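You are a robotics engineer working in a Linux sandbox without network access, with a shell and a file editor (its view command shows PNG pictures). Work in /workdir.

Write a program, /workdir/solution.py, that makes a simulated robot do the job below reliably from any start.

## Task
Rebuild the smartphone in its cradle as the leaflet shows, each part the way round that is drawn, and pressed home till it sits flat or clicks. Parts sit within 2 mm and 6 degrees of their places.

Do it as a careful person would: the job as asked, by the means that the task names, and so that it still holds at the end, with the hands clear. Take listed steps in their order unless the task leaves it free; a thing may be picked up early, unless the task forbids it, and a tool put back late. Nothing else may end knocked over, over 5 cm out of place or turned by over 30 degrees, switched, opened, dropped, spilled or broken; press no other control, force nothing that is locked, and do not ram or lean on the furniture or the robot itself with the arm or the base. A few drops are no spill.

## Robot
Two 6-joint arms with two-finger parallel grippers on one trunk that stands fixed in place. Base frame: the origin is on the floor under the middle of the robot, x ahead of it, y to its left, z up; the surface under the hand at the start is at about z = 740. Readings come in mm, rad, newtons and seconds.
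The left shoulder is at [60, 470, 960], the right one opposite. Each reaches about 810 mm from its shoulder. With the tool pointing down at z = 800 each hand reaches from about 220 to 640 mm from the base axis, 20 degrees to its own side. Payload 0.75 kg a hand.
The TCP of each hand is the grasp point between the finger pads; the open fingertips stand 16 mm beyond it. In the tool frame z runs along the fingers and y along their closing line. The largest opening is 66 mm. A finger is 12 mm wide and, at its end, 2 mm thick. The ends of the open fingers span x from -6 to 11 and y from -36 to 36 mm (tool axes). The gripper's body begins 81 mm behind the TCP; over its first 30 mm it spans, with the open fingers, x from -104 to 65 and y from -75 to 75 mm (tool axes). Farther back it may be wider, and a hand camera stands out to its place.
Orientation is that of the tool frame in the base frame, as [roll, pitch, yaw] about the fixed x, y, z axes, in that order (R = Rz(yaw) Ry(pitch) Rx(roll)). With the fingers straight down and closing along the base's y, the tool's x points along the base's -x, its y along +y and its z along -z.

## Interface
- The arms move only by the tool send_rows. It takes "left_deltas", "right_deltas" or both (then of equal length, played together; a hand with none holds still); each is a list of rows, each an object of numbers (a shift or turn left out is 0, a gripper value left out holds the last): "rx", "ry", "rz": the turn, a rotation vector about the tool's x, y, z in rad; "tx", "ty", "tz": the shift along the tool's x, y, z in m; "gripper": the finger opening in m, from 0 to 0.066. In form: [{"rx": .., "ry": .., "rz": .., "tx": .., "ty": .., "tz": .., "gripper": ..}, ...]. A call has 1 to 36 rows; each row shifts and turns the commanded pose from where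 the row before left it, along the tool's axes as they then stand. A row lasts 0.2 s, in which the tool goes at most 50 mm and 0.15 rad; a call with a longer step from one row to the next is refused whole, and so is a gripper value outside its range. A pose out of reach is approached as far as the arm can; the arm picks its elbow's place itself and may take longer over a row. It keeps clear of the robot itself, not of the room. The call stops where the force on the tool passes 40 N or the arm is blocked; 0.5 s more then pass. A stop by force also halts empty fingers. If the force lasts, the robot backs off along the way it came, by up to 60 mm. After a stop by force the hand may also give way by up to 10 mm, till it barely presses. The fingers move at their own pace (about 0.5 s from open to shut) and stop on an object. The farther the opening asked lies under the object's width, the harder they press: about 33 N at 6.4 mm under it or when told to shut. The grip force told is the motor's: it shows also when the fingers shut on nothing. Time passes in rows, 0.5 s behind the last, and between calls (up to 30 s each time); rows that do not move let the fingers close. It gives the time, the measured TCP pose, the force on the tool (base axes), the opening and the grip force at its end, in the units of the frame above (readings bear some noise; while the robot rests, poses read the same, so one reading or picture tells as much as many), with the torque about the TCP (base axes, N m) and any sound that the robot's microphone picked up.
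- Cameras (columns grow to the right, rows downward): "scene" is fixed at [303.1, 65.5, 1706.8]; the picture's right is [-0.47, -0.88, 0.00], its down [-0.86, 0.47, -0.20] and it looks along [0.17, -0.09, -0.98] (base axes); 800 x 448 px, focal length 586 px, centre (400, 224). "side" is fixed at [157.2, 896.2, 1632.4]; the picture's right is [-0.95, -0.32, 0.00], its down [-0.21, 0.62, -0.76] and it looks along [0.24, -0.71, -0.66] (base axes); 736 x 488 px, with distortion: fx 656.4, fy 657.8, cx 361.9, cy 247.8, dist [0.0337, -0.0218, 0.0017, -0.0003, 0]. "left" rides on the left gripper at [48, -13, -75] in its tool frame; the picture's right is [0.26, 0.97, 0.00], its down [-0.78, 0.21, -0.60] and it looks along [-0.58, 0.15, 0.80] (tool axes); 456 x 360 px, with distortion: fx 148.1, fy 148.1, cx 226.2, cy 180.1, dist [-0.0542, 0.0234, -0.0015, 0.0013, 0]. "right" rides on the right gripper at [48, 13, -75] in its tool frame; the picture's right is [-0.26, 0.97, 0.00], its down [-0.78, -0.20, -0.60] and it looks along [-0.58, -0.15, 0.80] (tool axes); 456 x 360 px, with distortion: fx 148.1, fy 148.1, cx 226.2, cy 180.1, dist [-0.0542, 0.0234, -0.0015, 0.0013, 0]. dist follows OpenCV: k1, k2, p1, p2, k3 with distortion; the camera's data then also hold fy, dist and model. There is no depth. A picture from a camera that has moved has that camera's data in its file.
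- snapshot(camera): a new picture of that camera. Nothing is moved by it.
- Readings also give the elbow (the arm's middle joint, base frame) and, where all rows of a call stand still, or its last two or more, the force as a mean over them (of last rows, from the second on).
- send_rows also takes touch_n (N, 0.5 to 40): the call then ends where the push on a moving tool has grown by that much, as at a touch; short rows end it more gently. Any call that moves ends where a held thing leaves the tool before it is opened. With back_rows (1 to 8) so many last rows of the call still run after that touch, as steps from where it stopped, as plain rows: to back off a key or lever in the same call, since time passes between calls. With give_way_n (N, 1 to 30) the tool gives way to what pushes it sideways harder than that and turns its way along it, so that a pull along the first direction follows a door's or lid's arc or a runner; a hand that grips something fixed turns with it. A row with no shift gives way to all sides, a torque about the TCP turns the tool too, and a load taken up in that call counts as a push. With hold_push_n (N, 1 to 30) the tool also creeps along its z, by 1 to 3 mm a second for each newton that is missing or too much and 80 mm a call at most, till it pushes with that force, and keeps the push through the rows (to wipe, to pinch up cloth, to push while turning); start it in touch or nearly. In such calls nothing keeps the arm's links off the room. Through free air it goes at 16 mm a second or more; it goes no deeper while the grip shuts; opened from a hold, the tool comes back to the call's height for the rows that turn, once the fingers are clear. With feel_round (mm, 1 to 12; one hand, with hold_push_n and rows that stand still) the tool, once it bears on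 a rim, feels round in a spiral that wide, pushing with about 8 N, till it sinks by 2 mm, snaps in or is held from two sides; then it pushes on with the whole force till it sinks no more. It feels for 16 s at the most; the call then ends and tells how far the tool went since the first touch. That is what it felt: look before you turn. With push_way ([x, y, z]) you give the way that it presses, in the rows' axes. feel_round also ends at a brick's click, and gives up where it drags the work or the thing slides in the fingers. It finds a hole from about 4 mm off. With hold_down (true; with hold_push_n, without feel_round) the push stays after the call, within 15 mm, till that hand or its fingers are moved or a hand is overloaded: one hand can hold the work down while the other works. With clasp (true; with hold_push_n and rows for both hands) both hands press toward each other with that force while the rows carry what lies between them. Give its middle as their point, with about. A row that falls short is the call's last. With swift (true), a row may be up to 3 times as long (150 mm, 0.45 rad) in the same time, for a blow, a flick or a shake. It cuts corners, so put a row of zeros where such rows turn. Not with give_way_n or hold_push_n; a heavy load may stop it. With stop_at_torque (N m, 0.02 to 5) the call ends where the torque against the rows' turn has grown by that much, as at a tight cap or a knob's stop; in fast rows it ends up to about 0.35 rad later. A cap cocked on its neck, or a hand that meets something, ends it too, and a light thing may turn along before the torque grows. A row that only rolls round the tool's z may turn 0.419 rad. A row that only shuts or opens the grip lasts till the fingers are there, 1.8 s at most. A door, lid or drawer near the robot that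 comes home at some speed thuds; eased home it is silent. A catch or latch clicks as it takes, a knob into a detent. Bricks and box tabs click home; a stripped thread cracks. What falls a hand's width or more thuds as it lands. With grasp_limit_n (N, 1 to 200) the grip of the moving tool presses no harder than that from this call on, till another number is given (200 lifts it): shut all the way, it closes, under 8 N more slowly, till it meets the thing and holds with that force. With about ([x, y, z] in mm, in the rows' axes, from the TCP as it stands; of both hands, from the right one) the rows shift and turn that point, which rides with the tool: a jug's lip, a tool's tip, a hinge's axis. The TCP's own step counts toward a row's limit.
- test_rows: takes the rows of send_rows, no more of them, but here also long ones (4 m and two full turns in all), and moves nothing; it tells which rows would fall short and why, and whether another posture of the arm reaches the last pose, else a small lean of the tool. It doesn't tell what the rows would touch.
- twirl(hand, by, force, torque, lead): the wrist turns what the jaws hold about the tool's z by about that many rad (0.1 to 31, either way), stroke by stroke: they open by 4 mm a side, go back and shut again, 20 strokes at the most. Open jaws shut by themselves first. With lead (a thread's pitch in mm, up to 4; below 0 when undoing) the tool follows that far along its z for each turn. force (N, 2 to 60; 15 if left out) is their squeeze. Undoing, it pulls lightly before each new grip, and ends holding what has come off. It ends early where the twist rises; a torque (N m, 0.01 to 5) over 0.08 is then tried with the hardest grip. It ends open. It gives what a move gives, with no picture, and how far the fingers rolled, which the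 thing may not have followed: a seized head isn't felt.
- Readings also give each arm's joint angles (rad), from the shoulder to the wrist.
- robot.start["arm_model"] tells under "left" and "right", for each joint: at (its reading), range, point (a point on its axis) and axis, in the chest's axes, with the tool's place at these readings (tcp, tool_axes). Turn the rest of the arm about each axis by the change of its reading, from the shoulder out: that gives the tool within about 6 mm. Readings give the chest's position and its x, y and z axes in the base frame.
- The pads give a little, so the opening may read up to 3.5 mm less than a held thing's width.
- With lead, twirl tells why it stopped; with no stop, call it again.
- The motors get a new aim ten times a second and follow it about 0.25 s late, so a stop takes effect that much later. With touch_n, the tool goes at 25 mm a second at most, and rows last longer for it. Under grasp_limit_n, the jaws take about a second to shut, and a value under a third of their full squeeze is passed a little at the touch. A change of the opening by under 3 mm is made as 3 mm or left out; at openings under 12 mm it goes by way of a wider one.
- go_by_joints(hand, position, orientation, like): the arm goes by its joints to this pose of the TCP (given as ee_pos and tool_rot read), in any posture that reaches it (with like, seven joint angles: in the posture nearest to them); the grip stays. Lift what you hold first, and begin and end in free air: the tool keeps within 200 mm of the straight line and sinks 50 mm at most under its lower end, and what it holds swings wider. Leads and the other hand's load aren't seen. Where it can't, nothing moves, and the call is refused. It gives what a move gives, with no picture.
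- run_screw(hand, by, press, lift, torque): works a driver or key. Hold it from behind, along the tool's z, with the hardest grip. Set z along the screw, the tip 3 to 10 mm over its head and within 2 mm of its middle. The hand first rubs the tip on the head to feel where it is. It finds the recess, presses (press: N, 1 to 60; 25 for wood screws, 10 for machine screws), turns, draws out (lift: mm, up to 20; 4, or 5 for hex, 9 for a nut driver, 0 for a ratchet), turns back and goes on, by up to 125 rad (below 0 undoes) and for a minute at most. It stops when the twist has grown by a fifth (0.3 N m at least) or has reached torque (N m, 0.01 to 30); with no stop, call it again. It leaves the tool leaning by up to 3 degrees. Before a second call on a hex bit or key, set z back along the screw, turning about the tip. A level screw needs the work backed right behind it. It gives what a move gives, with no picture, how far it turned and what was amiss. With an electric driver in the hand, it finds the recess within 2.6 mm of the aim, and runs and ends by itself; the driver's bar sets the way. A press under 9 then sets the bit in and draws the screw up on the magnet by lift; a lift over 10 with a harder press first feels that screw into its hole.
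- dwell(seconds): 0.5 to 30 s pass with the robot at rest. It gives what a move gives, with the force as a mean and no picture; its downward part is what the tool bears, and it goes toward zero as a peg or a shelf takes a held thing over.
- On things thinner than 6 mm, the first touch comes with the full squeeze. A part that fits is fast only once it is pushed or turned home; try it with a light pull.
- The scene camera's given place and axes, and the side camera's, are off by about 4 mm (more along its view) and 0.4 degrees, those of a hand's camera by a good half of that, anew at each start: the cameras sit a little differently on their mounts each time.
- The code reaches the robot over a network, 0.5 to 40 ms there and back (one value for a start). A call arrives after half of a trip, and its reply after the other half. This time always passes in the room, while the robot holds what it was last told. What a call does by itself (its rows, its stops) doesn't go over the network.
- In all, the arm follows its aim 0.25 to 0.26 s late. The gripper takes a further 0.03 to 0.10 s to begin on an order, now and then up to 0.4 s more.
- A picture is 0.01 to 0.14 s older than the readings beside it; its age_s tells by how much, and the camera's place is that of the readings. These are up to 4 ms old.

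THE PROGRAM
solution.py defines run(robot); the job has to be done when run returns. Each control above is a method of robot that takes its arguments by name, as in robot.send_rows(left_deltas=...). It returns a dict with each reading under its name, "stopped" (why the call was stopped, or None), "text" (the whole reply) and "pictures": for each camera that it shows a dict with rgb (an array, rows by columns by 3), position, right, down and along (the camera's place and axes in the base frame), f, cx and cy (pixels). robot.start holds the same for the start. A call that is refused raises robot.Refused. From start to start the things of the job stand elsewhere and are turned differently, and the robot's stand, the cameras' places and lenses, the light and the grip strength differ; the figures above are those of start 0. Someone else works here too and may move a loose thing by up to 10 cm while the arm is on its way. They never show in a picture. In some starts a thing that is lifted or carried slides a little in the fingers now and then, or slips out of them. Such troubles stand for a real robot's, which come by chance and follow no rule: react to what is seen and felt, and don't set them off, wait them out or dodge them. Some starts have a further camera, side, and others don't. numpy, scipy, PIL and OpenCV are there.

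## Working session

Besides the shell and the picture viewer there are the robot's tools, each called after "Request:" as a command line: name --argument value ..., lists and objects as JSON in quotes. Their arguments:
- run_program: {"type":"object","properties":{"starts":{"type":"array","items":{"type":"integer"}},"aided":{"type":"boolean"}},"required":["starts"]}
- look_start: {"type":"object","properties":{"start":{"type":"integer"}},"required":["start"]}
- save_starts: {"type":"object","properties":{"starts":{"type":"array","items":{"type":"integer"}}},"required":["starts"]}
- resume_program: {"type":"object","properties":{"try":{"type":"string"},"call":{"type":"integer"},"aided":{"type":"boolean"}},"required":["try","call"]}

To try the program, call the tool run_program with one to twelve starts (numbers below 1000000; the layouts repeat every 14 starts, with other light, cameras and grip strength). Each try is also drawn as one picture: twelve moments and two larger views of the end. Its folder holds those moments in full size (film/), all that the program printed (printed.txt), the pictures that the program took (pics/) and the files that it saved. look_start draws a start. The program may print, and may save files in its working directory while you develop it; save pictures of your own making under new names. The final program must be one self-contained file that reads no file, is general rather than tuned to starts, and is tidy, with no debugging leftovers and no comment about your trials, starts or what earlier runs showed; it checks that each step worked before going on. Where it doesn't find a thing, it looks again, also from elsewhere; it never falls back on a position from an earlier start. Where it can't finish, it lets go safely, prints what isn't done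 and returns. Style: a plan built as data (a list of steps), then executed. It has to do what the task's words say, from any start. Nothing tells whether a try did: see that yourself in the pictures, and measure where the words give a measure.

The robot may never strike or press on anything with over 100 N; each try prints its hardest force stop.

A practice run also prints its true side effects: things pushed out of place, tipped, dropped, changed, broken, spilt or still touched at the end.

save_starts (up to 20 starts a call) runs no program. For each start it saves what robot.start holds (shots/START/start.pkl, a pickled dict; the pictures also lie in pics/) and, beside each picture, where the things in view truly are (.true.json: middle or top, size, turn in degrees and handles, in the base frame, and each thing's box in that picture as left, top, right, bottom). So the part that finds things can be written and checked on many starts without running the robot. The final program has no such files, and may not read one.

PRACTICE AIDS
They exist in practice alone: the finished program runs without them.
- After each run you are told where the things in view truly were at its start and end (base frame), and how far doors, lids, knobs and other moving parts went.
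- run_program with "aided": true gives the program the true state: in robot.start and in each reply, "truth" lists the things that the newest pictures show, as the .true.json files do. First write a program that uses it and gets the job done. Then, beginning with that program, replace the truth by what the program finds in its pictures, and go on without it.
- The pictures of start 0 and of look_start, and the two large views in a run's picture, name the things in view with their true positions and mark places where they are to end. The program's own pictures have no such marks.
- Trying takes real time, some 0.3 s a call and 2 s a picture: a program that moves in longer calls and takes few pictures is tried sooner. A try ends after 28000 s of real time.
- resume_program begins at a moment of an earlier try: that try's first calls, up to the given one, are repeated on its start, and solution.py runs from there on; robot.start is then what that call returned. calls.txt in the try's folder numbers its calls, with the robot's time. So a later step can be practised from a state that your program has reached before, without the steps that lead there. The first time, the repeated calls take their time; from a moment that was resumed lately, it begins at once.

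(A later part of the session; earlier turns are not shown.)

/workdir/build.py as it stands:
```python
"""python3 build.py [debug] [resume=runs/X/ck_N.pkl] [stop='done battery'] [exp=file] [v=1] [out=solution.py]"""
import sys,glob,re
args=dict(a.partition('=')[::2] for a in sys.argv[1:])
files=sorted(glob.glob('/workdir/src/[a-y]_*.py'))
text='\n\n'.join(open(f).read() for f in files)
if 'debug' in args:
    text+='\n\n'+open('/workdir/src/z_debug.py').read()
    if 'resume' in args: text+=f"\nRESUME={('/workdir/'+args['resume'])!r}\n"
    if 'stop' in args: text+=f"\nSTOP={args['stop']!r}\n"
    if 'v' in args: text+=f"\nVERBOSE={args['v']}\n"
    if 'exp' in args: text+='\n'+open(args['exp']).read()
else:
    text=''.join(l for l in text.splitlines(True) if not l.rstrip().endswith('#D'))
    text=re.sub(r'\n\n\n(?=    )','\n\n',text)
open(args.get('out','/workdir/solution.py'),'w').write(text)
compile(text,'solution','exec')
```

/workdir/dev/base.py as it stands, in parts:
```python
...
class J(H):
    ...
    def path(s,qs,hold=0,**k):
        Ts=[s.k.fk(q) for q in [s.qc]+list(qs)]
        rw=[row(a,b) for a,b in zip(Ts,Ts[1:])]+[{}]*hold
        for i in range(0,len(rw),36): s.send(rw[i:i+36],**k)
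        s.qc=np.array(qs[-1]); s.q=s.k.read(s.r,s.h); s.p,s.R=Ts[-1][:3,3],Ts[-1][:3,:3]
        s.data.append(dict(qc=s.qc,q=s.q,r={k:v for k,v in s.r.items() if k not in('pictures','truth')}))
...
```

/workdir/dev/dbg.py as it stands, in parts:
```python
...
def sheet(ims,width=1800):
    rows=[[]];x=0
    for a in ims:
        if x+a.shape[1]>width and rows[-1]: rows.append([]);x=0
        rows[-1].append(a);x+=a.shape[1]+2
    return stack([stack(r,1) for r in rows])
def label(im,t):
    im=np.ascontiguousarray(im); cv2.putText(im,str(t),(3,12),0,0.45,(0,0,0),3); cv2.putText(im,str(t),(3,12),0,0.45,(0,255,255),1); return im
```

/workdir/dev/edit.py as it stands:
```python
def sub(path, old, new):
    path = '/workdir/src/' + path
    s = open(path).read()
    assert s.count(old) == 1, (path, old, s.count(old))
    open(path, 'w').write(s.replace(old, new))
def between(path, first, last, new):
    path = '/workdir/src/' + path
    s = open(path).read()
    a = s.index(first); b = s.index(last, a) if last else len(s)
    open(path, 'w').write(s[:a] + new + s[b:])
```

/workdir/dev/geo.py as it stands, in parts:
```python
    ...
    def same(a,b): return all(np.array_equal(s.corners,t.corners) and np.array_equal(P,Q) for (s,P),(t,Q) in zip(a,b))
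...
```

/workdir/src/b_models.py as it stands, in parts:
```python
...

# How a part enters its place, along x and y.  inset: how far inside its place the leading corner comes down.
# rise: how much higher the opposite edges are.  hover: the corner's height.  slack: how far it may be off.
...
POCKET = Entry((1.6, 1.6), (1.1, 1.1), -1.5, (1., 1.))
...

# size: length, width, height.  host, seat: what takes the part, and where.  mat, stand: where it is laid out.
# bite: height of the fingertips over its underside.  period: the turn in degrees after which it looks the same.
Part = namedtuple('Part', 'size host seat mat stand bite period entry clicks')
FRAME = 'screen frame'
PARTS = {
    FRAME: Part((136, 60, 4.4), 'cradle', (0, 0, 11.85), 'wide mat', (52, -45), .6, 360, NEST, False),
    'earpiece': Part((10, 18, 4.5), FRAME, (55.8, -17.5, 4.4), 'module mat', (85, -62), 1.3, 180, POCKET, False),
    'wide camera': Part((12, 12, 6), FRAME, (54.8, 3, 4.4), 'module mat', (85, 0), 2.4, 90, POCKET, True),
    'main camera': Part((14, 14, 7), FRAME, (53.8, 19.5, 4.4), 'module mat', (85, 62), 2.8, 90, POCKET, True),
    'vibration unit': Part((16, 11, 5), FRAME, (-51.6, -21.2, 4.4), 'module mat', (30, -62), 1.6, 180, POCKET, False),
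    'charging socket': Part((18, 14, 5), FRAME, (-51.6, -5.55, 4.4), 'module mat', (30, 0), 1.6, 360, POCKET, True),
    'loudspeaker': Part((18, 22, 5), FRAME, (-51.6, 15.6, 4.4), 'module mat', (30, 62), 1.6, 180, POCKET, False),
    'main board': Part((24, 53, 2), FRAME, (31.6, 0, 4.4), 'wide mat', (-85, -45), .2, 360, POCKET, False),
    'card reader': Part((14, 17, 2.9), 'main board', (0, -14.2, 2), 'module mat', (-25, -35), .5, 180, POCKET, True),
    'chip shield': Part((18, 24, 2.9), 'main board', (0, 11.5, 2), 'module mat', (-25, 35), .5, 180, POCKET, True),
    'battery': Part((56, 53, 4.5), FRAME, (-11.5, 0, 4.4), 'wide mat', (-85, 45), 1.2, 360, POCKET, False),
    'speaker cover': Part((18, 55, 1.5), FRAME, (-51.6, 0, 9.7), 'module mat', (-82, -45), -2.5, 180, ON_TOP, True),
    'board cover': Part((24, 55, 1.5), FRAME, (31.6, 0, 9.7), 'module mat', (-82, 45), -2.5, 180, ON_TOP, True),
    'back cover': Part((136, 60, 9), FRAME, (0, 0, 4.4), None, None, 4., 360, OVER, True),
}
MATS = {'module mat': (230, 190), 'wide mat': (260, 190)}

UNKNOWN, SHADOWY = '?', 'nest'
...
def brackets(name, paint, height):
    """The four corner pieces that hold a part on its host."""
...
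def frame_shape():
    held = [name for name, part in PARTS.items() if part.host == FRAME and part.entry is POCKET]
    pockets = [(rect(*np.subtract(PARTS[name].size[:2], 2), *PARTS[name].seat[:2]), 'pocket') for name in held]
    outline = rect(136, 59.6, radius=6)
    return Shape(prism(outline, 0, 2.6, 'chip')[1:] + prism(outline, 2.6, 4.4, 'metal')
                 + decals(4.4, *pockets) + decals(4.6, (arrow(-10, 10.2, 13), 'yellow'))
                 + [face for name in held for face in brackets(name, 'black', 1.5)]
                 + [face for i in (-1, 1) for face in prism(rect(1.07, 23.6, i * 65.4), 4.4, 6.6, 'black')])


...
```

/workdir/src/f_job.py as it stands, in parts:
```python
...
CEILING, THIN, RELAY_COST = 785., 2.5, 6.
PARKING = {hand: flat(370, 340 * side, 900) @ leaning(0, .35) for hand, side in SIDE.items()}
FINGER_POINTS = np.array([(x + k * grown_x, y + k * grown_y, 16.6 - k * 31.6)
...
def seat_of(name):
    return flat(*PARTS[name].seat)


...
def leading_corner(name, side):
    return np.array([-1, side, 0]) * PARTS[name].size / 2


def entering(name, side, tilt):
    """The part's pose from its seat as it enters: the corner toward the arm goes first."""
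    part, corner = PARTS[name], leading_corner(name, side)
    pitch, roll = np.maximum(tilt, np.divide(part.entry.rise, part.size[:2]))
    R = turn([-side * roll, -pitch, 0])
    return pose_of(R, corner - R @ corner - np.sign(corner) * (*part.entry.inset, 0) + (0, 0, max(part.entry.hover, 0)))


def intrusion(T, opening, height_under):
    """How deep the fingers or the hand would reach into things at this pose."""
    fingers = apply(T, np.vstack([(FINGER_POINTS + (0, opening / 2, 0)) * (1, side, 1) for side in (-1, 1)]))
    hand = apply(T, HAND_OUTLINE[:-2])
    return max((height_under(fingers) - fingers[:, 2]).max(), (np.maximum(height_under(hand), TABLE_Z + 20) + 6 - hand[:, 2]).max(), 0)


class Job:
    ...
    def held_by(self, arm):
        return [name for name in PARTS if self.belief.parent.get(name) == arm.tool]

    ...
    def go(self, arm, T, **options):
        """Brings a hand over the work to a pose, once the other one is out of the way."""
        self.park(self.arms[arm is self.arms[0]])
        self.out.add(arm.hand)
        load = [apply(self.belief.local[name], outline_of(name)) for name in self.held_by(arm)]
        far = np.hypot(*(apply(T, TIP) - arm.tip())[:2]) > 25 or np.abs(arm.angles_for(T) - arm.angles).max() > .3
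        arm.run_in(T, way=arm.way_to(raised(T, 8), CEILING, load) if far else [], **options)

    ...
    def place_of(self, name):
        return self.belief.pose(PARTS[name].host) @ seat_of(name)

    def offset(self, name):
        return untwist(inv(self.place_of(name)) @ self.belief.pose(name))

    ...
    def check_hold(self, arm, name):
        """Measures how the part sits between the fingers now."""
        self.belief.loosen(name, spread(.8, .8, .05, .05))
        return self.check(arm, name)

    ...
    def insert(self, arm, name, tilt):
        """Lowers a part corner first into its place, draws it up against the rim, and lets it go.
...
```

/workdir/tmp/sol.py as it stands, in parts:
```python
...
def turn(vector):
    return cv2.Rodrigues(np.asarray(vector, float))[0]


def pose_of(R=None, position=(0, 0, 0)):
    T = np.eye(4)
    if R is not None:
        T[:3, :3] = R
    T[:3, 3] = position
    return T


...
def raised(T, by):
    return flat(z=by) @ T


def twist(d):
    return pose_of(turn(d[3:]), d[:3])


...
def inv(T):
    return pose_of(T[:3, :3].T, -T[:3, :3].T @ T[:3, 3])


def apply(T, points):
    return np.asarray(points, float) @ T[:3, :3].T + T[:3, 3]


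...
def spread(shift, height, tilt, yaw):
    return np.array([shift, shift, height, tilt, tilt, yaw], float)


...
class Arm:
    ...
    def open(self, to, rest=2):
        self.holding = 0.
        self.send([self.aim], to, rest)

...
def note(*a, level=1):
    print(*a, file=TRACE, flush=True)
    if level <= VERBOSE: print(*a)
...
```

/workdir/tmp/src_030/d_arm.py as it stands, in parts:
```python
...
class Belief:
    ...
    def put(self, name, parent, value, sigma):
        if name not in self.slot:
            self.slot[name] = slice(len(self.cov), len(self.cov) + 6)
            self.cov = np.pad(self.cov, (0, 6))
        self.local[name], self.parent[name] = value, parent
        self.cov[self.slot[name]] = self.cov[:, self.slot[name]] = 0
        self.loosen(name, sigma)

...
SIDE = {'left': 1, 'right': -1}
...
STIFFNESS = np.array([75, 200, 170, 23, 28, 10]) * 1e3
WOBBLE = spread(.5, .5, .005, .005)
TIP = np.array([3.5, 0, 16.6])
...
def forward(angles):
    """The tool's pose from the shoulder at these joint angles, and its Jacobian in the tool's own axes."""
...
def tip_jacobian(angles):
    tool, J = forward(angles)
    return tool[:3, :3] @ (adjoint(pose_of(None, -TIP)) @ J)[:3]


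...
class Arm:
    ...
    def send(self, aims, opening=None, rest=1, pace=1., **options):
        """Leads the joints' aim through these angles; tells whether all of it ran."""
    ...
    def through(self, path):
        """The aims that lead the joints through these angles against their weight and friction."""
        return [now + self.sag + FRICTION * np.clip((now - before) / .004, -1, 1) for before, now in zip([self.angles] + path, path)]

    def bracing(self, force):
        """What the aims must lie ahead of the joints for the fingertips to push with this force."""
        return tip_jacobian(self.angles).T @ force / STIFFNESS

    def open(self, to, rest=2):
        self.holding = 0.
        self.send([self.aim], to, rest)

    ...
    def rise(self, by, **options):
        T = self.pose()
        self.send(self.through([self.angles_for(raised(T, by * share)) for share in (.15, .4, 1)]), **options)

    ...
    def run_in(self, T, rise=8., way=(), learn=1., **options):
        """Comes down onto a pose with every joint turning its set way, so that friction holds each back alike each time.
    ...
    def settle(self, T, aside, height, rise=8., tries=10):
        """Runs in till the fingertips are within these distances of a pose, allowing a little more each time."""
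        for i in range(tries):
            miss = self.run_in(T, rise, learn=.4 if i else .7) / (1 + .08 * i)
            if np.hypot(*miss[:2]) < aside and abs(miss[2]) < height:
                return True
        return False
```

```bash
cd /workdir && sed -n '468,530p' runs/030_start23/trace.txt | grep -v "   see . \(cradle\|module\|wide mat\)" | cut -c1-150; sed -n '556,585p;699,712p' runs/030_start23/trace.txt | grep "see\|pict" | cut -c1-110 | head -24
```

```text
   run t=371.1 miss [-0.93  0.53 -0.38] [2.53 6.72 5.07] F [-6.   7.1  1.4] sag [  0. -13.  15.  11.  -8. -15.] q [-0.92  0.74  1.41  0.74  0.74  1.77
  picture 57 t=371.1
   see l screen frame    like 0.87 sup 0.73 shift [-0.19 -0.01  0.13] [-0.  0. -0.] chi 1.1 blur 0.63
   see l vibration unit  like 0.95 sup 0.79 shift [ 0.06 -0.47 -0.33] [ 5. -3. 13.] chi 0.5 blur 0.60
   run t=373.8 miss [-1.12 -0.95 -0.75] [ 1.24  5.44 -0.66] F [-3.1  5.2  2.2] sag [ -1. -10.  11.   2.  -5.  -7.] q [-1.05  0.67  1.57  0.81  0.76  1
  picture 58 t=373.8
   see l vibration unit  like 0.96 sup 0.82 shift [ 0.01 -0.08  0.02] [-27.   4.   3.] chi 0.6 blur 0.55
   run t=376.1 miss [ 2.05  0.08 -0.08] [-0.04 -0.94  1.18] F [-3.6  5.5  3. ] sag [ 2. -7.  5.  1. -5. -4.] q [-0.89  0.54  1.81  0.92  0.59  1.57]
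  picture 59 t=376.1
   see l screen frame    like 0.90 sup 0.71 shift [-0.12 -0.03  0.11] [-0.  1.  1.] chi 1.1 blur 0.58
   see l vibration unit  like 0.94 sup 0.76 shift [-0.11 -0.02  0.28] [ 5. -2. -1.] chi 0.9 blur 0.59
  INSPECT vibration unit 3 [ -0.03  -0.52  -0.04 -17.67  -0.65  14.16] misfit [0.65 0.06]
CK 243 placed vibration unit t=376 truth [488.0, 73.0, 765.0] yaw -90.0 tilt 0 [762.0, 767.0]
CK 243 done vibration unit t=376 truth [488.0, 73.0, 765.0] yaw -90.0 tilt 0 [762.0, 767.0]
LEG charging socket right cost 6.1 heading 90 lean 36 tilt [8. 0.]
   run t=390.7 miss [ 3.19 -1.37 -2.89] [-15.01   2.23   4.49] F [-10.5  -4.9   2.3] sag [ -3. -10.   2.  -5.  -1.  -1.] q [0.52 0.86 1.25 0.72 0.84 1
  picture 60 t=390.7
   see r charging socket like 0.88 sup 0.74 shift [-0.27 -0.11  0.02] [ 0. -0. -3.] chi 0.6 blur 0.55
   OFFSET charging socket [  32.79 -183.95   -9.26    0.53    4.89   56.42]
   run t=392.7 miss [-0.33  0.09 -0.14] [ 3.81 -1.32 -0.16] F [-10.1  -6.3   2.6] sag [ -3. -11.   5.   0.  -3.  -6.] q [0.52 0.91 1.22 0.7  0.84 1.61
  picture 61 t=392.7
   see r charging socket like 0.88 sup 0.72 shift [ 0.01 -0.05  0.01] [ 0.  0. -1.] chi 0.3 blur 0.55
   OFFSET charging socket [  32.8  -184.01   -9.25    0.51    4.86   55.4 ]
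   run t=395.6 miss [-0.74  0.88  0.75] [-0.66  3.48  0.15] F [-9.5 -4.5  3.3] sag [ -2. -11.   4.  -1.  -1.  -2.] q [0.52 0.91 1.23 0.71 0.82 1.59]
   run t=397.1 miss [-1.1   0.81  0.59] [ 0.28  5.12 -0.92] F [-9.8 -4.9  3.4] sag [ -1. -12.   3.  -1.   1.   1.] q [0.52 0.91 1.23 0.7  0.83 1.59]
   run t=398.6 miss [-0.31 -0.86 -0.65] [-2.23 -5.14  0.83] F [-9.7 -4.9  2.7] sag [ -1. -13.   7.  -2.  -2.  -2.] q [0.52 0.91 1.22 0.7  0.84 1.6 ]
   run t=400.2 miss [ 0.03 -1.58 -0.33] [ 2.11 -0.66 -0.36] F [-10.1  -5.5   3.4] sag [ -3. -14.  11.   2.  -4.  -8.] q [0.53 0.93 1.22 0.71 0.82 1.59
   run t=401.7 miss [-0.33  0.84  0.79] [-0.01 -2.15  1.84] F [-9.2 -5.5  2.7] sag [ -3. -15.  11.   2.  -4.  -8.] q [0.52 0.93 1.22 0.72 0.82 1.58]
   run t=403.4 miss [-0.01 -0.93 -0.66] [ 0.19 -0.73  2.78] F [-8.8 -4.1  2.3] sag [ -3. -15.  12.   2.  -4. -10.] q [0.52 0.93 1.22 0.71 0.82 1.59]
   run t=404.9 miss [ 0.4   0.11 -0.8 ] [ 1.81  5.42 -3.04] F [-9.2 -5.4  3. ] sag [ -4. -13.  10.   3.  -2.  -9.] q [0.52 0.92 1.23 0.71 0.81 1.58]
   run t=406.4 miss [-0.18  0.75  0.79] [ 0.11 -2.09 -2.12] F [-9.1 -5.1  2.9] sag [ -3. -14.  11.   3.  -4.  -8.] q [0.52 0.93 1.22 0.72 0.82 1.58]
   run t=408.0 miss [-0.39  0.01 -0.37] [-2.8  -3.91 -0.31] F [-5.1 -3.2  1.8] sag [ -2. -15.  13.   2.  -6.  -8.] q [0.52 0.93 1.22 0.72 0.82 1.58]
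   at [-0.39  0.01 -0.37] opening 30
   shut [-1.15  0.11 -0.26] width 16.8 of 18
CK 261 held charging socket t=412 truth [521.0, -95.0, 783.0] yaw -87.0 tilt 0 [781.0, 786.0]
   run t=414.6 miss [-1.82  1.21  1.11] [8.58 4.31 2.86] F [-9.  -8.9  3. ] sag [ -2. -19.  21.  20. -10. -20.] q [0.84 1.13 0.74 0.51 0.68 2.06]
  picture 62 t=414.6
   see r screen frame    like 0.82 sup 0.68 shift [-0.02  0.02  0.01] [-1. -0. -1.] chi 0.5 blur 0.55
   see r charging socket like 0.87 sup 0.66 shift [-0.16  0.15 -0.03] [  6. -16. -23.] chi 0.5 blur 0.55
   OFFSET charging socket [   3.74    0.13   18.31   76.94 -155.77  -22.34]
   run t=416.6 miss [ 0.98 -0.03  2.4 ] [-0.61 -5.06  1.95] F [-12.6 -11.4   3.5] sag [ -2. -22.  18.  14.  -7. -20.] q [0.83 1.17 0.7  0.53 0.71 2.04
  picture 63 t=416.6
   see r screen frame    like 0.83 sup 0.69 shift [-0.01  0.03 -0.07] [-1.  0. -1.] chi 0.8 blur 0.55
   see r charging socket like 0.85 sup 0.63 shift [ 0.03  0.12 -0.16] [  5. -18.  -7.] chi 0.3 blur 0.55
   OFFSET charging socket [   0.55    1.47    7.46   84.2  -152.38   -8.42]
SHIFTED charging socket [-0.16  0.29 -0.15  0.01 -0.03 -0.03]
   run t=419.5 miss [ 0.1   1.98 -2.33] [-1.07 11.12  1.67] F [-6.  -6.3  2.6] sag [ -3.  -8.  -1.  11.   7. -10.] q [0.84 0.84 1.39 0.76 0.57 1.81]
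  picture 64 t=419.5
   see r charging socket like 0.85 sup 0.66 shift [ 0.18  0.   -0.06] [  4. -24.  -7.] chi 0.3 blur 0.55
   OFFSET charging socket [-89.28 -72.    -7.83   2.55 -29.1   -7.58]
   run t=421.4 miss [-0.53 -0.86  0.37] [-4.58 -6.66  7.16] F [-5.4 -4.7  3.3] sag [ -2. -11.   2.   4.   6. -10.] q [0.84 0.89 1.34 0.77 0.61 1.81]
   run t=422.9 miss [ 0.33 -1.25 -0.23] [ 4.03 -2.33 -7.08] F [-7.1 -7.2  3. ] sag [ -2. -11.   2.   4.   6. -10.] q [0.84 0.9  1.33 0.76 0.62 1.81]
   room 10
LEG charging socket left cost 0.0 heading 0 lean 28 tilt [0. 0.]
   run t=438.0 miss [-1.69 -0.3   0.69] [-3.02 -2.67 -0.11] F [-4.3  8.   1.4] sag [ -1. -12.  13.   6.  -9. -13.] q [-1.08  0.82  1.32  0.58  0.86  1
   see l screen frame    like 0.89 sup 0.75 shift [-0.03 -0.06 -0.  ] [-0.  1.  0.] chi 0.8 blur 0.56
   see l charging socket like 0.90 sup 0.64 shift [-0.1   0.07 -0.12] [23.  8. 12.] chi 0.4 blur 0.56
  picture 69 t=469.9
   see l cradle          like 0.85 sup 0.73 shift [0.39 0.03 0.26] [-5. -0.  1.] chi 1.8 blur 0.55
   see l screen frame    like 0.82 sup 0.70 shift [ 0.04  0.03 -0.04] [-0. -0.  1.] chi 0.5 blur 0.57
   see l charging socket like 0.94 sup 0.82 shift [ 0.17 -0.4   0.21] [-7. 13. 18.] chi 0.5 blur 0.59
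  picture 70 t=472.4
   see l cradle          like 0.86 sup 0.68 shift [ 0.2  -0.18 -0.06] [-1.  1. -0.] chi 0.9 blur 0.55
   see l screen frame    like 0.82 sup 0.60 shift [ 0.05  0.01 -0.05] [-1.  0.  0.] chi 0.6 blur 0.56
   see l charging socket like 0.95 sup 0.85 shift [-0.07  0.15  1.29] [25. -7.  9.] chi 1.8 blur 0.55
  picture 71 t=474.8
   see l cradle          like 0.87 sup 0.69 shift [-0.12  0.15 -0.34] [2. 1. 2.] chi 0.9 blur 0.55
   see l screen frame    like 0.87 sup 0.66 shift [-0.02 -0.01  0.02] [-0.  0.  0.] chi 0.4 blur 0.58
   see l charging socket like 0.95 sup 0.79 shift [-0.01 -0.11  0.17] [-19.   5.  -4.] chi 1.1 blur 0.61
  picture 85 t=572.6
   see l cradle          like 0.87 sup 0.77 shift [-0.12 -0.09  0.07] [ 1.  1. -0.] chi 0.7 blur 0.57
   see l screen frame    like 0.85 sup 0.76 shift [ 0.05 -0.01 -0.07] [-1. -0. -0.] chi 0.7 blur 0.58
   see l vibration unit  like 0.58 sup 0.25 shift [-0.07 -0.3  -0.07] [ 7. -3. 15.] chi 0.4 blur 0.58
   see l vibration unit  like 0.53 sup 0.22 shift [ 0.41 -0.88 -0.11] [ 22. -13.  30.] chi 0.4 blur 0.58
   see l loudspeaker     like 0.93 sup 0.78 shift [ 0.08 -0.07  0.06] [ 8. 10. -2.] chi 0.2 blur 0.58
  picture 86 t=575.1
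   see l cradle          like 0.90 sup 0.73 shift [ 0.09 -0.06 -0.  ] [-1.  0.  0.] chi 0.4 blur 0.59
   see l screen frame    like 0.89 sup 0.69 shift [ 0.05 -0.01 -0.06] [-0. -0. -0.] chi 0.5 blur 0.58
   see l vibration unit  like 0.53 sup 0.26 shift [ 0.45 -1.55 -0.14] [-28.  52.  28.] chi 0.7 blur 0.55
```

```bash
cd /workdir && cat > tmp/raw.py <<'E'
import sys,pickle; sys.path.insert(0,'/workdir/dev')
import cv2,numpy as np,dbg
# raw.py RUN scale i j k ...  (pictures turned so that +x is up when the hand heads ahead)
L=pickle.load(open(f'/workdir/runs/{sys.argv[1]}/log.pkl','rb')); k=float(sys.argv[2])
ims=[dbg.label(cv2.resize(np.ascontiguousarray(L[int(i)]['pic']['rgb'][:240,80:380,::-1]),None,fx=k,fy=k,interpolation=cv2.INTER_CUBIC),f"{i} {L[int(i)]['cam'][0]} {L[int(i)]['tag']}") for i in sys.argv[3:]]
cv2.imwrite('/workdir/tmp/v.png',dbg.sheet(ims,1850))
E
python3 tmp/raw.py 030_start23 1.5 59 62 63 64 65 66 67 69
```

```text
(no output)
```

View /workdir/tmp/v.png

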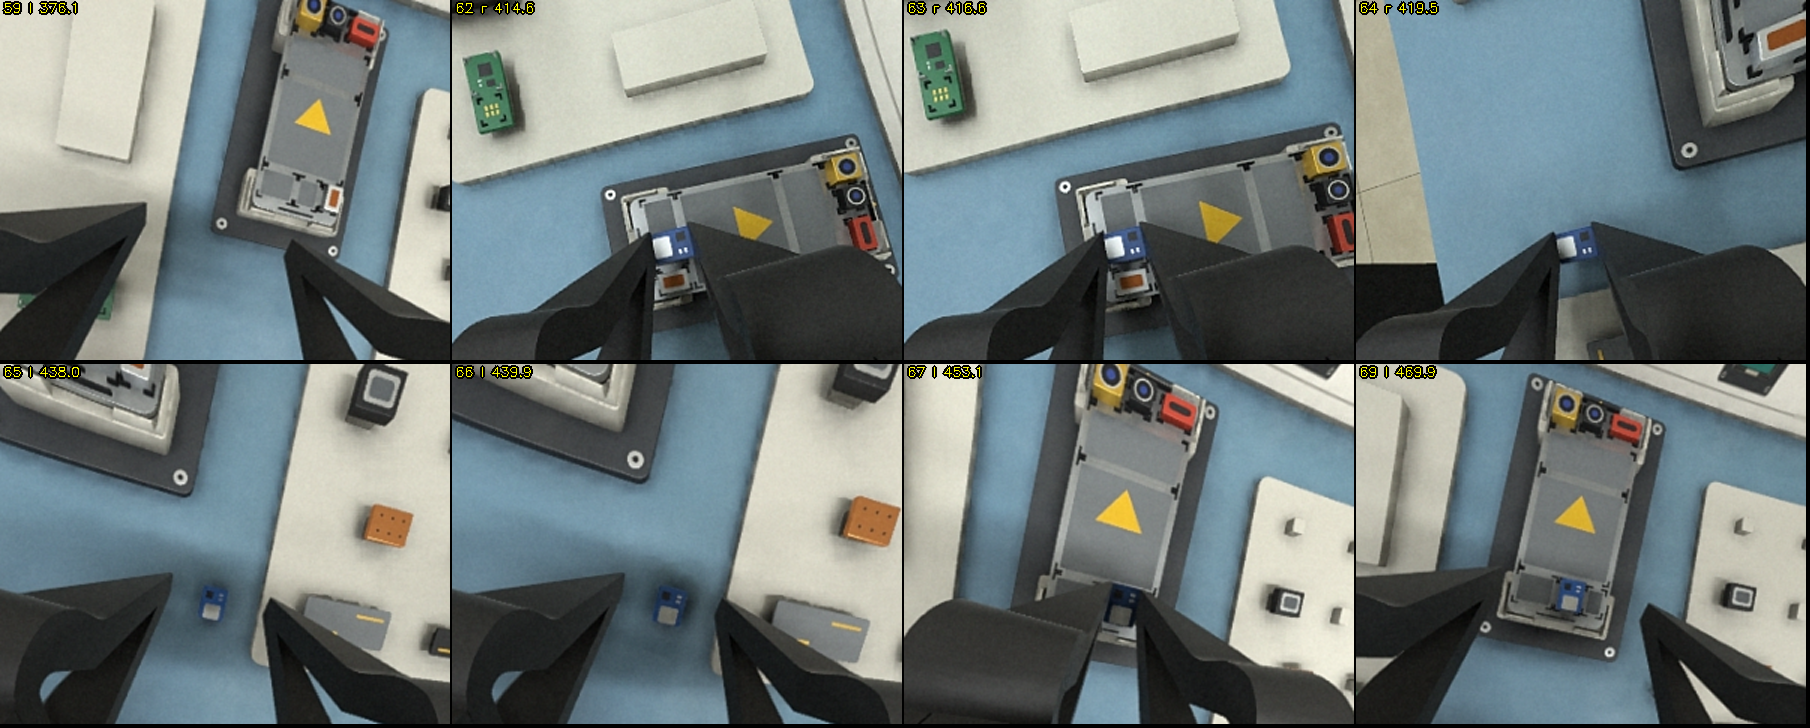

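```bash
cd /workdir && grep -h -B6 "PRESSED.*27 False" runs/030_start16/trace.txt | grep "push\|PRESSED" | cut -c1-100 | head -12; sed -n '566,578p' runs/030_start23/trace.txt >/dev/null; grep -A3 "   down [0-9]" runs/030_start23/trace.txt | sed -n '21,24p' | cut -c1-150; grep -h "   drag" runs/030_start{16,31}/trace.txt | sed 's/.*corner//' | head -12
```

```text
   push 11 [-0.4   1.23  1.8 ] F [ 6.1  3.4 14.5] aim1 0.981 False
   push 16 [0.53 2.61 2.2 ] F [ 7.9  5.6 19.1] aim1 0.997 False
   push 22 [2.32 5.31 2.93] F [ 4.5  2.1 29.3] aim1 1.017 False
   push 27 [2.75 6.12 0.64] F [1.5 1.  0. ] aim1 0.944 False
  PRESSED card reader 27 False
   push 22 [2.05 0.76 1.27] F [ 7.2  4.5 24.4] aim1 0.972 False
   push 27 [3.85 2.42 1.36] F [ 6.3  3.5 30. ] aim1 0.988 False
  PRESSED back cover 27 False
   down 0 [  0.97   1.65   0.34 102.2  -66.89   3.59] corner [ 1.03  1.68 -0.75]
   drag [ -0.96  -0.43   0.05 105.64 -74.5    0.62] corner [-0.91 -0.38 -1.12] F [13.5 17.1 -6.3]
   ease [ -0.57   0.17  -0.16 112.27 -81.05  -0.9 ] corner [-0.52  0.25 -1.42] F [ 9.2  9.1 -1.6]
   room 10
 [-0.46 -0.69 -0.54] F [13.1 13.7 -3.8]
 [-0.01 -0.48 -1.33] F [ 9.1  6.2 -2.3]
 [-0.43 -0.84 -2.21] F [18.2 14.1 -6.3]
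 [-0.63 -0.42  0.31] F [ 8.1  8.1 -4.7]
 [-1.16 -0.27  0.51] F [11.8 11.7 -2.5]
 [-0.73 -0.47 -1.43] F [11.5 10.7 -5.3]
 [-1.58 -0.09 -0.93] F [10.5  9.4 -4.2]
 [-2.15 -0.49 -2.69] F [13.8 14.9 -3.7]
 [-1.98 -3.71  1.1 ] F [11.6 11.4 -1. ]
 [-0.64 -1.41  0.62] F [11.6 11.4 -1.6]
 [-2.26 -2.34 -1.16] F [7.8 8.3 1. ]
 [-0.99 -1.38  0.61] F [ 5.7  4.8 -0.6]
```

```bash
cd /workdir && for r in 029_start14 030_start16 030_start18 030_start31; do awk '/^LEG/{p=($0~/main board/)} p&&/^LEG|OFFSET|   down [0-9]|drag|ease|INSPECT|shut/' runs/$r/trace.txt | awk '/^LEG/{n=0} /OFFSET/{n++; if(n<4) next} {print}' | sed 's/main board//;s/F \[.*//' | cut -c1-110 | head -21; done | grep -v "^LEG\|shut"
```

```text
   OFFSET  [  0.94  -1.77   9.76 -10.34 -27.33   4.49]
   down 1 [  2.24  -1.52   0.72 -21.34 -45.73  -4.47] corner [ 2.38 -1.48 -0.39]
   drag [ -0.52   1.36  -0.17 -25.56 -44.46  -2.69] corner [-0.42  1.38 -1.38] 
   ease [ -0.34  -0.56   0.   -31.3  -46.08  -6.87] corner [-0.12 -0.5  -1.38] 
  INSPECT  3 [ -0.15  -0.95   0.5  -29.91  11.4  -14.91] misfit [1.24 1.43]
   OFFSET  [  1.87  -2.91   8.72 -26.24  -9.6   -0.4 ]
   down 0 [  1.02  -2.12   0.8  -22.99 -47.1   -0.05] corner [ 1.05 -2.13 -0.37]
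   drag [ -1.36   0.96   0.26 -30.65 -48.71  -0.76] corner [-1.31  0.95 -1.14] 
   ease [ -1.38   0.73   0.17 -33.24 -50.37   1.25] corner [-1.37  0.69 -1.32] 
  INSPECT  3 [ -0.7    0.02   0.33 -22.31  50.62 -37.31] misfit [1.75 1.55]
   OFFSET  [ -0.24  -3.46   6.13 -22.39 -25.28   5.04]
   down 0 [  1.76  -2.41   1.15 -22.01 -47.53  -1.63] corner [ 1.83 -2.4  -0.  ]
   drag [ -0.98   0.79   0.37 -20.83 -48.73  -4.74] corner [-0.83  0.84 -0.77] 
   ease [ -0.87   0.62   0.86 -20.77 -48.74  -2.74] corner [-0.77  0.64 -0.27] 
  INSPECT  3 [ 0.45  0.25 -0.64 -6.21 11.76  0.55] misfit [ 0.54 -0.33]
   OFFSET  [  2.69   1.68   9.12  20.94 -95.48   2.25]
   down 0 [  1.92   0.83   1.11  20.51 -49.02   4.81] corner [ 2.08  0.79 -0.02]
   drag [ -1.87   0.01   0.35  25.85 -50.04   9.66] corner [-1.58 -0.09 -0.93] 
   ease [ -1.73   0.2    0.46  25.89 -52.09   9.67] corner [-1.44  0.1  -0.85] 
  INSPECT  3 [ -0.48   0.24   0.26 -11.12  76.2   22.52] misfit [1.23 1.45]
   OFFSET  [ 0.58  2.93  9.53 15.87 -9.66  2.85]
   down 0 [  1.38   1.42  -0.06  18.39 -46.18   3.99] corner [ 1.51  1.38 -1.1 ]
   drag [ -2.45  -0.38  -1.51  23.62 -46.07  10.01] corner [-2.15 -0.49 -2.69] 
   ease [ -2.44  -0.2   -1.69  23.83 -50.23   9.99] corner [-2.14 -0.3  -2.91] 
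  INSPECT  3 [  0.12   0.07  -0.56 -17.83  18.82  -1.26] misfit [0.17 0.14]
   OFFSET  [   2.11   -1.59   13.19 -161.94  -68.04    1.04]
   down 0 [   2.06   -0.93    6.05 -177.71  -50.61   -4.16] corner [ 2.3  -1.36  0.76]
   drag [  -2.47    1.74    6.74 -182.67  -52.18   -0.69] corner [-2.31  1.25  1.3 ] 
   ease [  -2.54    1.51    6.75 -185.66  -52.8    -0.08] corner [-2.39  1.    1.23] 
  INSPECT  3 [ -1.83   0.91   0.32 -11.32  81.4   21.66] misfit [2.72 1.58]
   OFFSET  [  1.12  -1.     9.44 -21.01 -28.18   2.26]
   down 0 [  2.    -1.59   0.58 -17.73 -52.1   -0.73] corner [ 2.05 -1.59 -0.52]
   drag [ -0.6    0.08   0.19 -19.08 -56.7   -3.17] corner [-0.49  0.11 -1.  ] 
   ease [ -0.43   0.02   0.67 -17.54 -55.65  -1.97] corner [-0.35  0.03 -0.46] 
  INSPECT  3 [ 0.44 -0.05 -0.7  -7.75  1.32 -2.12] misfit [ 0.5  -0.48]
```

```bash
cd /workdir
python3 - <<'E'
import sys; sys.path.insert(0,'dev')
from edit import *
f='b_models.py'
between(f,"# How a part enters its place","MATS = {",'''# size: length, width, height.  host, seat: what takes the part, and where.  mat, stand: where it is laid out.
# bite: height of the fingertips over its underside.  period: the turn in degrees after which it looks the same.
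# hover: the height over its seat at which it is let go, or None if it has to be drawn in between its brackets.
Part = namedtuple('Part', 'size host seat mat stand bite period hover clicks')
FRAME = 'screen frame'
PARTS = {
    FRAME: Part((136, 60, 4.4), 'cradle', (0, 0, 11.85), 'wide mat', (52, -45), .6, 360, .3, False),
    'earpiece': Part((10, 18, 4.5), FRAME, (55.8, -17.5, 4.4), 'module mat', (85, -62), 1.5, 180, None, False),
    'wide camera': Part((12, 12, 6), FRAME, (54.8, 3, 4.4), 'module mat', (85, 0), 3, 90, 2., True),
    'main camera': Part((14, 14, 7), FRAME, (53.8, 19.5, 4.4), 'module mat', (85, 62), 3.8, 90, 2., True),
    'vibration unit': Part((16, 11, 5), FRAME, (-51.6, -21.2, 4.4), 'module mat', (30, -62), 1.7, 180, None, False),
    'loudspeaker': Part((18, 22, 5), FRAME, (-51.6, 15.6, 4.4), 'module mat', (30, 62), 1.7, 180, None, False),
    'charging socket': Part((18, 14, 5), FRAME, (-51.6, -5.55, 4.4), 'module mat', (30, 0), 2.3, 360, 2., True),
    'main board': Part((24, 53, 2), FRAME, (31.6, 0, 4.4), 'wide mat', (-85, -45), .2, 360, None, False),
    'card reader': Part((14, 17, 2.9), 'main board', (0, -14.2, 2), 'module mat', (-25, -35), .3, 180, 2., True),
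    'chip shield': Part((18, 24, 2.9), 'main board', (0, 11.5, 2), 'module mat', (-25, 35), .3, 180, 2., True),
    'battery': Part((56, 53, 4.5), FRAME, (-11.5, 0, 4.4), 'wide mat', (-85, 45), 1.2, 360, None, False),
    'speaker cover': Part((18, 55, 1.5), FRAME, (-51.6, 0, 9.7), 'module mat', (-82, -45), -1.3, 180, 1.8, True),
    'board cover': Part((24, 55, 1.5), FRAME, (31.6, 0, 9.7), 'module mat', (-82, 45), -1.3, 180, 1.8, True),
    'back cover': Part((136, 60, 9), FRAME, (0, 0, 4.4), None, None, 4., 360, 2.6, True),
}
''')
sub(f,"part.host == FRAME and part.entry is POCKET]","part.host == FRAME and 'cover' not in name]")
sub('d_arm.py',"    def open(self, to, rest=2):",'''    def slide(self, shift, force):
        """Shifts the fingertips a little while they push, with the waist and the wrist alone, as their friction is low."""
        tool, J = forward(self.angles)
        ways, step = np.vstack([tip_jacobian(self.angles), tool[2, :3] @ J[3:]]), np.zeros(6)
        step[LIGHT_JOINTS] = np.linalg.solve(ways[:, LIGHT_JOINTS], (*shift, 0))
        aims = self.through([self.angles + step * share for share in (.5, 1)])
        self.send([aim + self.bracing(force) for aim in aims], rest=2)

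    def relax(self):
        self.send([self.angles + self.sag], rest=1)

    def open(self, to, rest=2):''')
sub('d_arm.py',"WOBBLE = ","LIGHT_JOINTS = [0, 3, 4, 5]\nWOBBLE = ")
f='f_job.py'
between(f,"def entering(name, side, tilt):","def intrusion",'''def entering(name, side, tilt):
    """The part's pose from its seat as it enters, with the corner toward the arm lowest."""
    part, corner = PARTS[name], leading_corner(name, side)
    if part.hover is None:
        shift, (pitch, roll) = -INSET * np.sign(corner), np.maximum(tilt, np.divide(RISE, part.size[:2]))
    else:
        shift, (pitch, roll) = (0, 0, part.hover), tilt
    R = turn([-side * roll, -pitch, 0])
    return pose_of(R, corner - R @ corner + shift)


''')
sub(f,"PARKING = ","INSET, RISE = 1.5, 1.5\nPARKING = ")
E
cat > tmp/e1.py <<'E'
def experiment(job):
    belief=job.belief
    arm=[a for a in job.arms if job.held_by(a)][0]; name=job.held_by(arm)[0]; side=SIDE[arm.hand]
    belief.put(FRAME,'cradle',seat_of(FRAME),spread(.4,.03,.0005,.004))
    corner,pose=leading_corner(name,side),entering(name,side,(0,0)); k=np.array([1,-side,1])
    goal=lambda: job.place_of(name)@pose@inv(belief.local[name])
    stray=lambda: apply(twist(job.offset(name)),corner)-corner
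    f=lambda v:' '.join(f'{x:4.1f}' for x in v)
    for above in (18,8):
        job.go(arm,raised(goal(),above)); job.check_hold(arm,name)
    axes=job.place_of(name)[:3,:3]; toward=np.sign(corner)
    for down,lat in [(2,1.5)]*3+[(2,3)]*3+[(1,1)]*3:
        arm.settle(raised(goal(),5),1.,1.5,tries=3)
        for i in range(8):
            arm.run_in(raised(goal(),.3),learn=.3)
            if np.all(np.abs(stray()+INSET*toward)<(.8,.8,1.3)): break
        t=f'{down} {lat} n{i} in {f(stray()*k)}'
        arm.slide((0,0,-max(stray()[2],0)-.3),np.array([0,0,-down]))
        t+=f' | dn {f(stray()*k)}'
        for axis in (1,0):
            way=axes[:,axis]*toward[axis]
            arm.slide(way*(abs(stray()[axis])*(stray()[axis]*toward[axis]<0)+.6),lat*way+(0,0,-down)+(axis==0)*.5*axes[:,1]*toward[1])
            t+=f' | {"xy"[axis]} {f(stray()*k)}'
        arm.relax(); t+=f' | rx {f(stray()*k)}'; o=job.offset(name)[3:]*1e3
        job.check_hold(arm,name)
        note(t,f'| seen {f(stray()*k)}',o.round(),(job.offset(name)[3:]*1e3).round(),level=-1)
        arm.rise(8,pace=.5); job.check_hold(arm,name)
E
grep -h "CK.*held \(main board\|vibr\|earp\|louds\)" runs/030_start16/trace.txt runs/029_start14/trace.txt | cut -c1-50
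python3 build.py debug resume=runs/030_start16/ck_$(grep -m1 "CK.*held main board" runs/030_start16/trace.txt | cut -d' ' -f2).pkl exp=tmp/e1.py v=-1
```

```text
CK 158 held earpiece t=239 truth [550.0, -358.0, 7
CK 193 held loudspeaker t=286 truth [527.0, -223.0
CK 272 held vibration unit t=396 truth [496.0, -34
CK 305 held main board t=441 truth [418.0, 76.0, 7
CK 339 held main board t=489 truth [570.0, -51.0, 
CK 54 held earpiece t=89 truth [557.0, -226.0, 782
CK 72 held earpiece t=119 truth [391.0, -33.0, 765
CK 266 held vibration unit t=400 truth [504.0, -22
CK 344 held loudspeaker t=527 truth [497.0, -105.0
CK 380 held main board t=583 truth [418.0, 217.0, 
CK 410 held main board t=626 truth [571.0, 44.0, 7
CK 439 held main board t=666 truth [570.0, 44.0, 7
```

Request:
resume_program --try "030_start16" --call 305 --aided true

```text
start 16: the program ran to its end; ended at 552 s after 94 calls; force stops 0; side effects: sp board is still touched; picture: runs/031_start16/film.png
truly, at the start (base frame, mm): screen frame middle [552.0, 103.0, 756.0], turned -78.0 degrees; earpiece middle [548.0, -359.0, 755.0], turned -104.0 degrees; loudspeaker middle [526.0, -225.0, 756.0], turned -104.0 degrees; vibration unit middle [495.0, -345.0, 756.0], turned -104.0 degrees; main board middle [418.0, 75.0, 755.0], turned -78.0 degrees; flat battery pack middle [400.0, 163.0, 756.0], turned -78.0 degrees; main camera middle [579.0, -239.0, 756.0], turned -104.0 degrees; wide camera middle [564.0, -299.0, 756.0], turned -104.0 degrees; charging socket block middle [510.0, -285.0, 756.0], turned -104.0 degrees; chip shield middle [466.0, -238.0, 754.0], turned -104.0 degrees; card reader middle [448.0, -306.0, 754.0], turned -104.0 degrees; board cover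 middle [413.0, -214.0, 754.0], turned -104.0 degrees; speaker cover middle [391.0, -301.0, 754.0], turned -104.0 degrees; back cover middle [525.0, 219.0, 750.0], turned -93.0 degrees; wide parts mat middle [492.0, 136.0, 746.0], turned -78.0 degrees; module mat middle [481.0, -278.0, 746.0], turned -104.0 degrees
truly, at the end (base frame, mm): screen frame middle [540.0, -55.0, 761.0], turned -90.0 degrees; earpiece middle [596.0, -73.0, 764.0], turned -90.0 degrees; loudspeaker middle [488.0, -40.0, 765.0], turned -90.0 degrees; vibration unit middle [488.0, -77.0, 765.0], turned -90.0 degrees; main board middle [570.0, -56.0, 773.0], turned -90.0 degrees; flat battery pack middle [400.0, 163.0, 756.0], turned -78.0 degrees; main camera middle [594.0, -36.0, 766.0], turned -90.0 degrees; wide camera middle [595.0, -52.0, 765.0], turned -89.0 degrees; charging socket block middle [488.0, -61.0, 765.0], turned -92.0 degrees; chip shield middle [466.0, -238.0, 754.0], turned -104.0 degrees; card reader middle [448.0, -306.0, 754.0], turned -104.0 degrees; board cover middle [413.0, -214.0, 754.0], turned -104.0 degrees; speaker cover middle [391.0, -301.0, 754.0], turned -104.0 degrees; back cover middle [525.0, 219.0, 750.0], turned -93.0 degrees; leaflet middle [764.0, -27.0, 873.0], turned -91.0 degrees; wide parts mat middle [492.0, 136.0, 746.0], turned -78.0 degrees
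2 1.5 n0 in  1.5  1.2  0.8 | dn  0.3  2.1 -1.3 | y -0.1 -1.1 -0.7 | x -0.4 -1.0 -0.5 | rx  0.2 -1.1 -0.4 | seen  0.5 -0.4  0.5 [ 18. -58.   2.] [ 12. -32.   2.]
2 1.5 n0 in  1.5  1.0  1.0 | dn  0.6  1.6 -0.7 | y -0.3 -0.6  0.9 | x -0.4 -0.4  1.0 | rx -0.3 -0.5  1.2 | seen -0.3 -0.6  1.6 [ 13. -62.   6.] [  2. -36.  10.]
2 1.5 n1 in  1.1  1.8  1.0 | dn  1.3  2.0 -0.1 | y  0.3 -0.2  0.3 | x  0.0 -0.1  0.6 | rx  0.5  0.1  0.9 | seen  0.6  0.0  0.1 [ 13. -64.   5.] [ 48. -85.  15.]
2 3 n0 in  2.1  2.0  1.0 | dn  0.8  2.3 -0.5 | y -0.1 -2.4  1.2 | x -2.3 -3.3  1.4 | rx -2.0 -3.4  1.5 | seen -2.0 -3.3  1.6 [  4. -48.  -6.] [ -5. -29.   1.]
2 3 n0 in  2.2  1.7  0.1 | dn  1.9  1.5  0.0 | y  0.1 -0.5  0.2 | x -0.9 -0.1  0.6 | rx -0.7 -0.0  0.8 | seen  0.2 -0.2  0.1 [ 10. -54.  -4.] [ 32. -59.  12.]
2 3 n2 in  1.2  0.8  0.1 | dn  1.6  1.0 -0.3 | y  0.1 -0.7  0.1 | x  0.2 -0.3  0.1 | rx  0.2 -0.4  0.6 | seen  0.1 -0.3  0.8 [ 22. -55.   2.] [ 23. -39.   3.]
1 1 n0 in  1.4  0.9  0.5 | dn  1.3  1.1  0.4 | y  0.5 -0.3  0.6 | x  0.0 -0.2  0.9 | rx -0.3 -0.4  1.5 | seen -0.2 -0.2  0.9 [ 12. -59.  -2.] [ 25. -74.  -4.]
1 1 n1 in  1.1  1.7  0.5 | dn  0.5  2.2 -0.3 | y  0.0 -0.5  0.5 | x -0.1 -0.4  0.6 | rx  0.1  0.8  2.2 | seen  0.1  0.7  2.1 [ 16. -59.   7.] [ 21. -58.  14.]
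1 1 n0 in  1.8  1.6  0.0 | dn  0.7  1.9 -0.2 | y -0.3 -0.5  0.7 | x -0.4 -0.5  1.0 | rx -0.5 -0.4  1.4 | seen -0.4 -0.4  1.4 [  8. -51.   4.] [ 12. -54.   2.]
END calls 399 pictures 20 cpu 9
```

```bash
cd /workdir && sed -i 's/\[(2,1.5)\]\*3+\[(2,3)\]\*3+\[(1,1)\]\*3/[(4,1.5)]*3+[(4,3)]*3+[(6,2)]*3+[(6,4)]*3/' tmp/e1.py && python3 build.py debug resume=runs/030_start16/ck_305.pkl exp=tmp/e1.py v=-1
```

```text
(no output)
```

Request:
resume_program --try "030_start16" --call 305 --aided true

```text
start 16: the program ran to its end; ended at 592 s after 127 calls; force stops 0; side effects: sp board is still touched; picture: runs/032_start16/film.png
truly, at the start (base frame, mm): screen frame middle [552.0, 103.0, 756.0], turned -78.0 degrees; earpiece middle [548.0, -359.0, 755.0], turned -104.0 degrees; loudspeaker middle [526.0, -225.0, 756.0], turned -104.0 degrees; vibration unit middle [495.0, -345.0, 756.0], turned -104.0 degrees; main board middle [418.0, 75.0, 755.0], turned -78.0 degrees; flat battery pack middle [400.0, 163.0, 756.0], turned -78.0 degrees; main camera middle [579.0, -239.0, 756.0], turned -104.0 degrees; wide camera middle [564.0, -299.0, 756.0], turned -104.0 degrees; charging socket block middle [510.0, -285.0, 756.0], turned -104.0 degrees; chip shield middle [466.0, -238.0, 754.0], turned -104.0 degrees; card reader middle [448.0, -306.0, 754.0], turned -104.0 degrees; board cover middle [413.0, -214.0, 754.0], turned -104.0 degrees; speaker cover middle [391.0, -301.0, 754.0], turned -104.0 degrees; back cover middle [525.0, 219.0, 750.0], turned -93.0 degrees; wide parts mat middle [492.0, 136.0, 746.0], turned -78.0 degrees; module mat middle [481.0, -278.0, 746.0], turned -104.0 degrees
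truly, at the end (base frame, mm): screen frame middle [540.0, -55.0, 761.0], turned -90.0 degrees; earpiece middle [596.0, -73.0, 764.0], turned -90.0 degrees; loudspeaker middle [488.0, -40.0, 765.0], turned -90.0 degrees; vibration unit middle [488.0, -77.0, 765.0], turned -90.0 degrees; main board middle [571.0, -56.0, 773.0], turned -90.0 degrees; flat battery pack middle [400.0, 163.0, 756.0], turned -78.0 degrees; main camera middle [594.0, -36.0, 766.0], turned -90.0 degrees; wide camera middle [595.0, -52.0, 765.0], turned -89.0 degrees; charging socket block middle [488.0, -61.0, 765.0], turned -92.0 degrees; chip shield middle [466.0, -238.0, 754.0], turned -104.0 degrees; card reader middle [448.0, -306.0, 754.0], turned -104.0 degrees; board cover middle [413.0, -214.0, 754.0], turned -104.0 degrees; speaker cover middle [391.0, -301.0, 754.0], turned -104.0 degrees; back cover middle [525.0, 219.0, 750.0], turned -93.0 degrees; leaflet middle [764.0, -27.0, 873.0], turned -91.0 degrees; wide parts mat middle [492.0, 136.0, 746.0], turned -78.0 degrees
4 1.5 n0 in  2.0  0.8  0.3 | dn  1.9  0.9 -1.2 | y  0.2 -0.7 -1.0 | x -0.3 -0.5 -0.9 | rx -0.1 -0.3 -0.7 | seen  0.2  0.1  0.0 [ 22. -53.   3.] [ 29. -12.   2.]
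4 1.5 n0 in  1.5  1.3  0.5 | dn  1.0  1.1  0.0 | y  0.1 -0.5  0.2 | x -0.1 -0.3  0.2 | rx  0.0 -0.2  0.2 | seen -0.0 -0.2  1.1 [ 21. -60.  10.] [ 11. -27.  13.]
4 1.5 n3 in  1.9  1.9  1.1 | dn  2.1  2.2  0.3 | y  0.7 -0.3  0.4 | x -0.2 -0.2  0.5 | rx -0.1 -0.2  0.8 | seen  0.2 -0.2  0.5 [ 11. -55.  12.] [ 19. -60.  20.]
4 3 n0 in  2.1  1.2  0.7 | dn  1.9  1.2  0.4 | y -0.2 -0.4  0.6 | x -1.3  0.2  0.7 | rx -0.8  0.2  1.0 | seen  0.4 -0.2  0.2 [ 22. -53.   3.] [ 40. -52.  26.]
4 3 n0 in  1.4  0.7  0.8 | dn  1.3  0.6  0.4 | y -0.3 -0.4  0.5 | x -0.9 -0.0  0.6 | rx -0.6 -0.0  0.7 | seen  0.2 -0.2  0.5 [ 26. -56.   9.] [ 34. -69.  23.]
4 3 n1 in  1.6  1.3  0.6 | dn  1.5  1.4  0.1 | y -0.0 -0.6  0.2 | x -0.1 -0.2  0.1 | rx  0.2 -0.2  0.4 | seen  0.1 -0.2  0.6 [ 13. -58.  10.] [ 14. -54.  14.]
6 2 n0 in  2.2  2.0  0.8 | dn  1.9  2.1  0.3 | y  0.0 -0.5  0.6 | x -0.3 -0.3  0.7 | rx -0.2 -0.4  1.2 | seen  0.1 -0.2  0.7 [ 17. -54.   6.] [ 24. -58.  13.]
6 2 n2 in  1.4  1.5  0.7 | dn  1.0  1.7  0.0 | y -0.2 -0.6  0.4 | x -0.6 -0.3  0.4 | rx -0.3 -0.3  0.9 | seen  0.2 -0.2  0.3 [ 17. -43.   3.] [ 23. -54.  15.]
6 2 n2 in  1.9  1.1  0.5 | dn  1.4  1.3 -0.3 | y  0.0 -0.3  0.1 | x -0.1 -0.1 -0.0 | rx  0.1 -0.2  0.4 | seen  0.1 -0.2  0.5 [ 15. -55.   9.] [ 11. -58.   8.]
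6 4 n0 in  2.0  1.6  0.8 | dn  1.7  1.5  0.3 | y -0.6 -0.8  0.7 | x -1.0 -0.0  0.5 | rx -0.7 -0.1  0.7 | seen  0.3 -0.1 -0.0 [  5. -56.   2.] [ 18. -81.  22.]
6 4 n2 in  1.9  1.5  0.7 | dn  1.6  1.6  0.0 | y -0.0 -0.6  0.4 | x -1.0 -0.1  0.3 | rx -1.5 -0.4  1.4 | seen -0.3 -0.2  1.5 [ 13. -42.   2.] [  6. -44.  -4.]
6 4 n0 in  2.1  1.8  0.9 | dn  1.6  1.8  0.4 | y -0.6 -0.4  0.8 | x -2.2  0.2  0.6 | rx -2.0 -0.2  1.1 | seen  0.3 -0.1  0.4 [ 16. -42.  -1.] [ 20. -76.  -1.]
END calls 432 pictures 26 cpu 12
```

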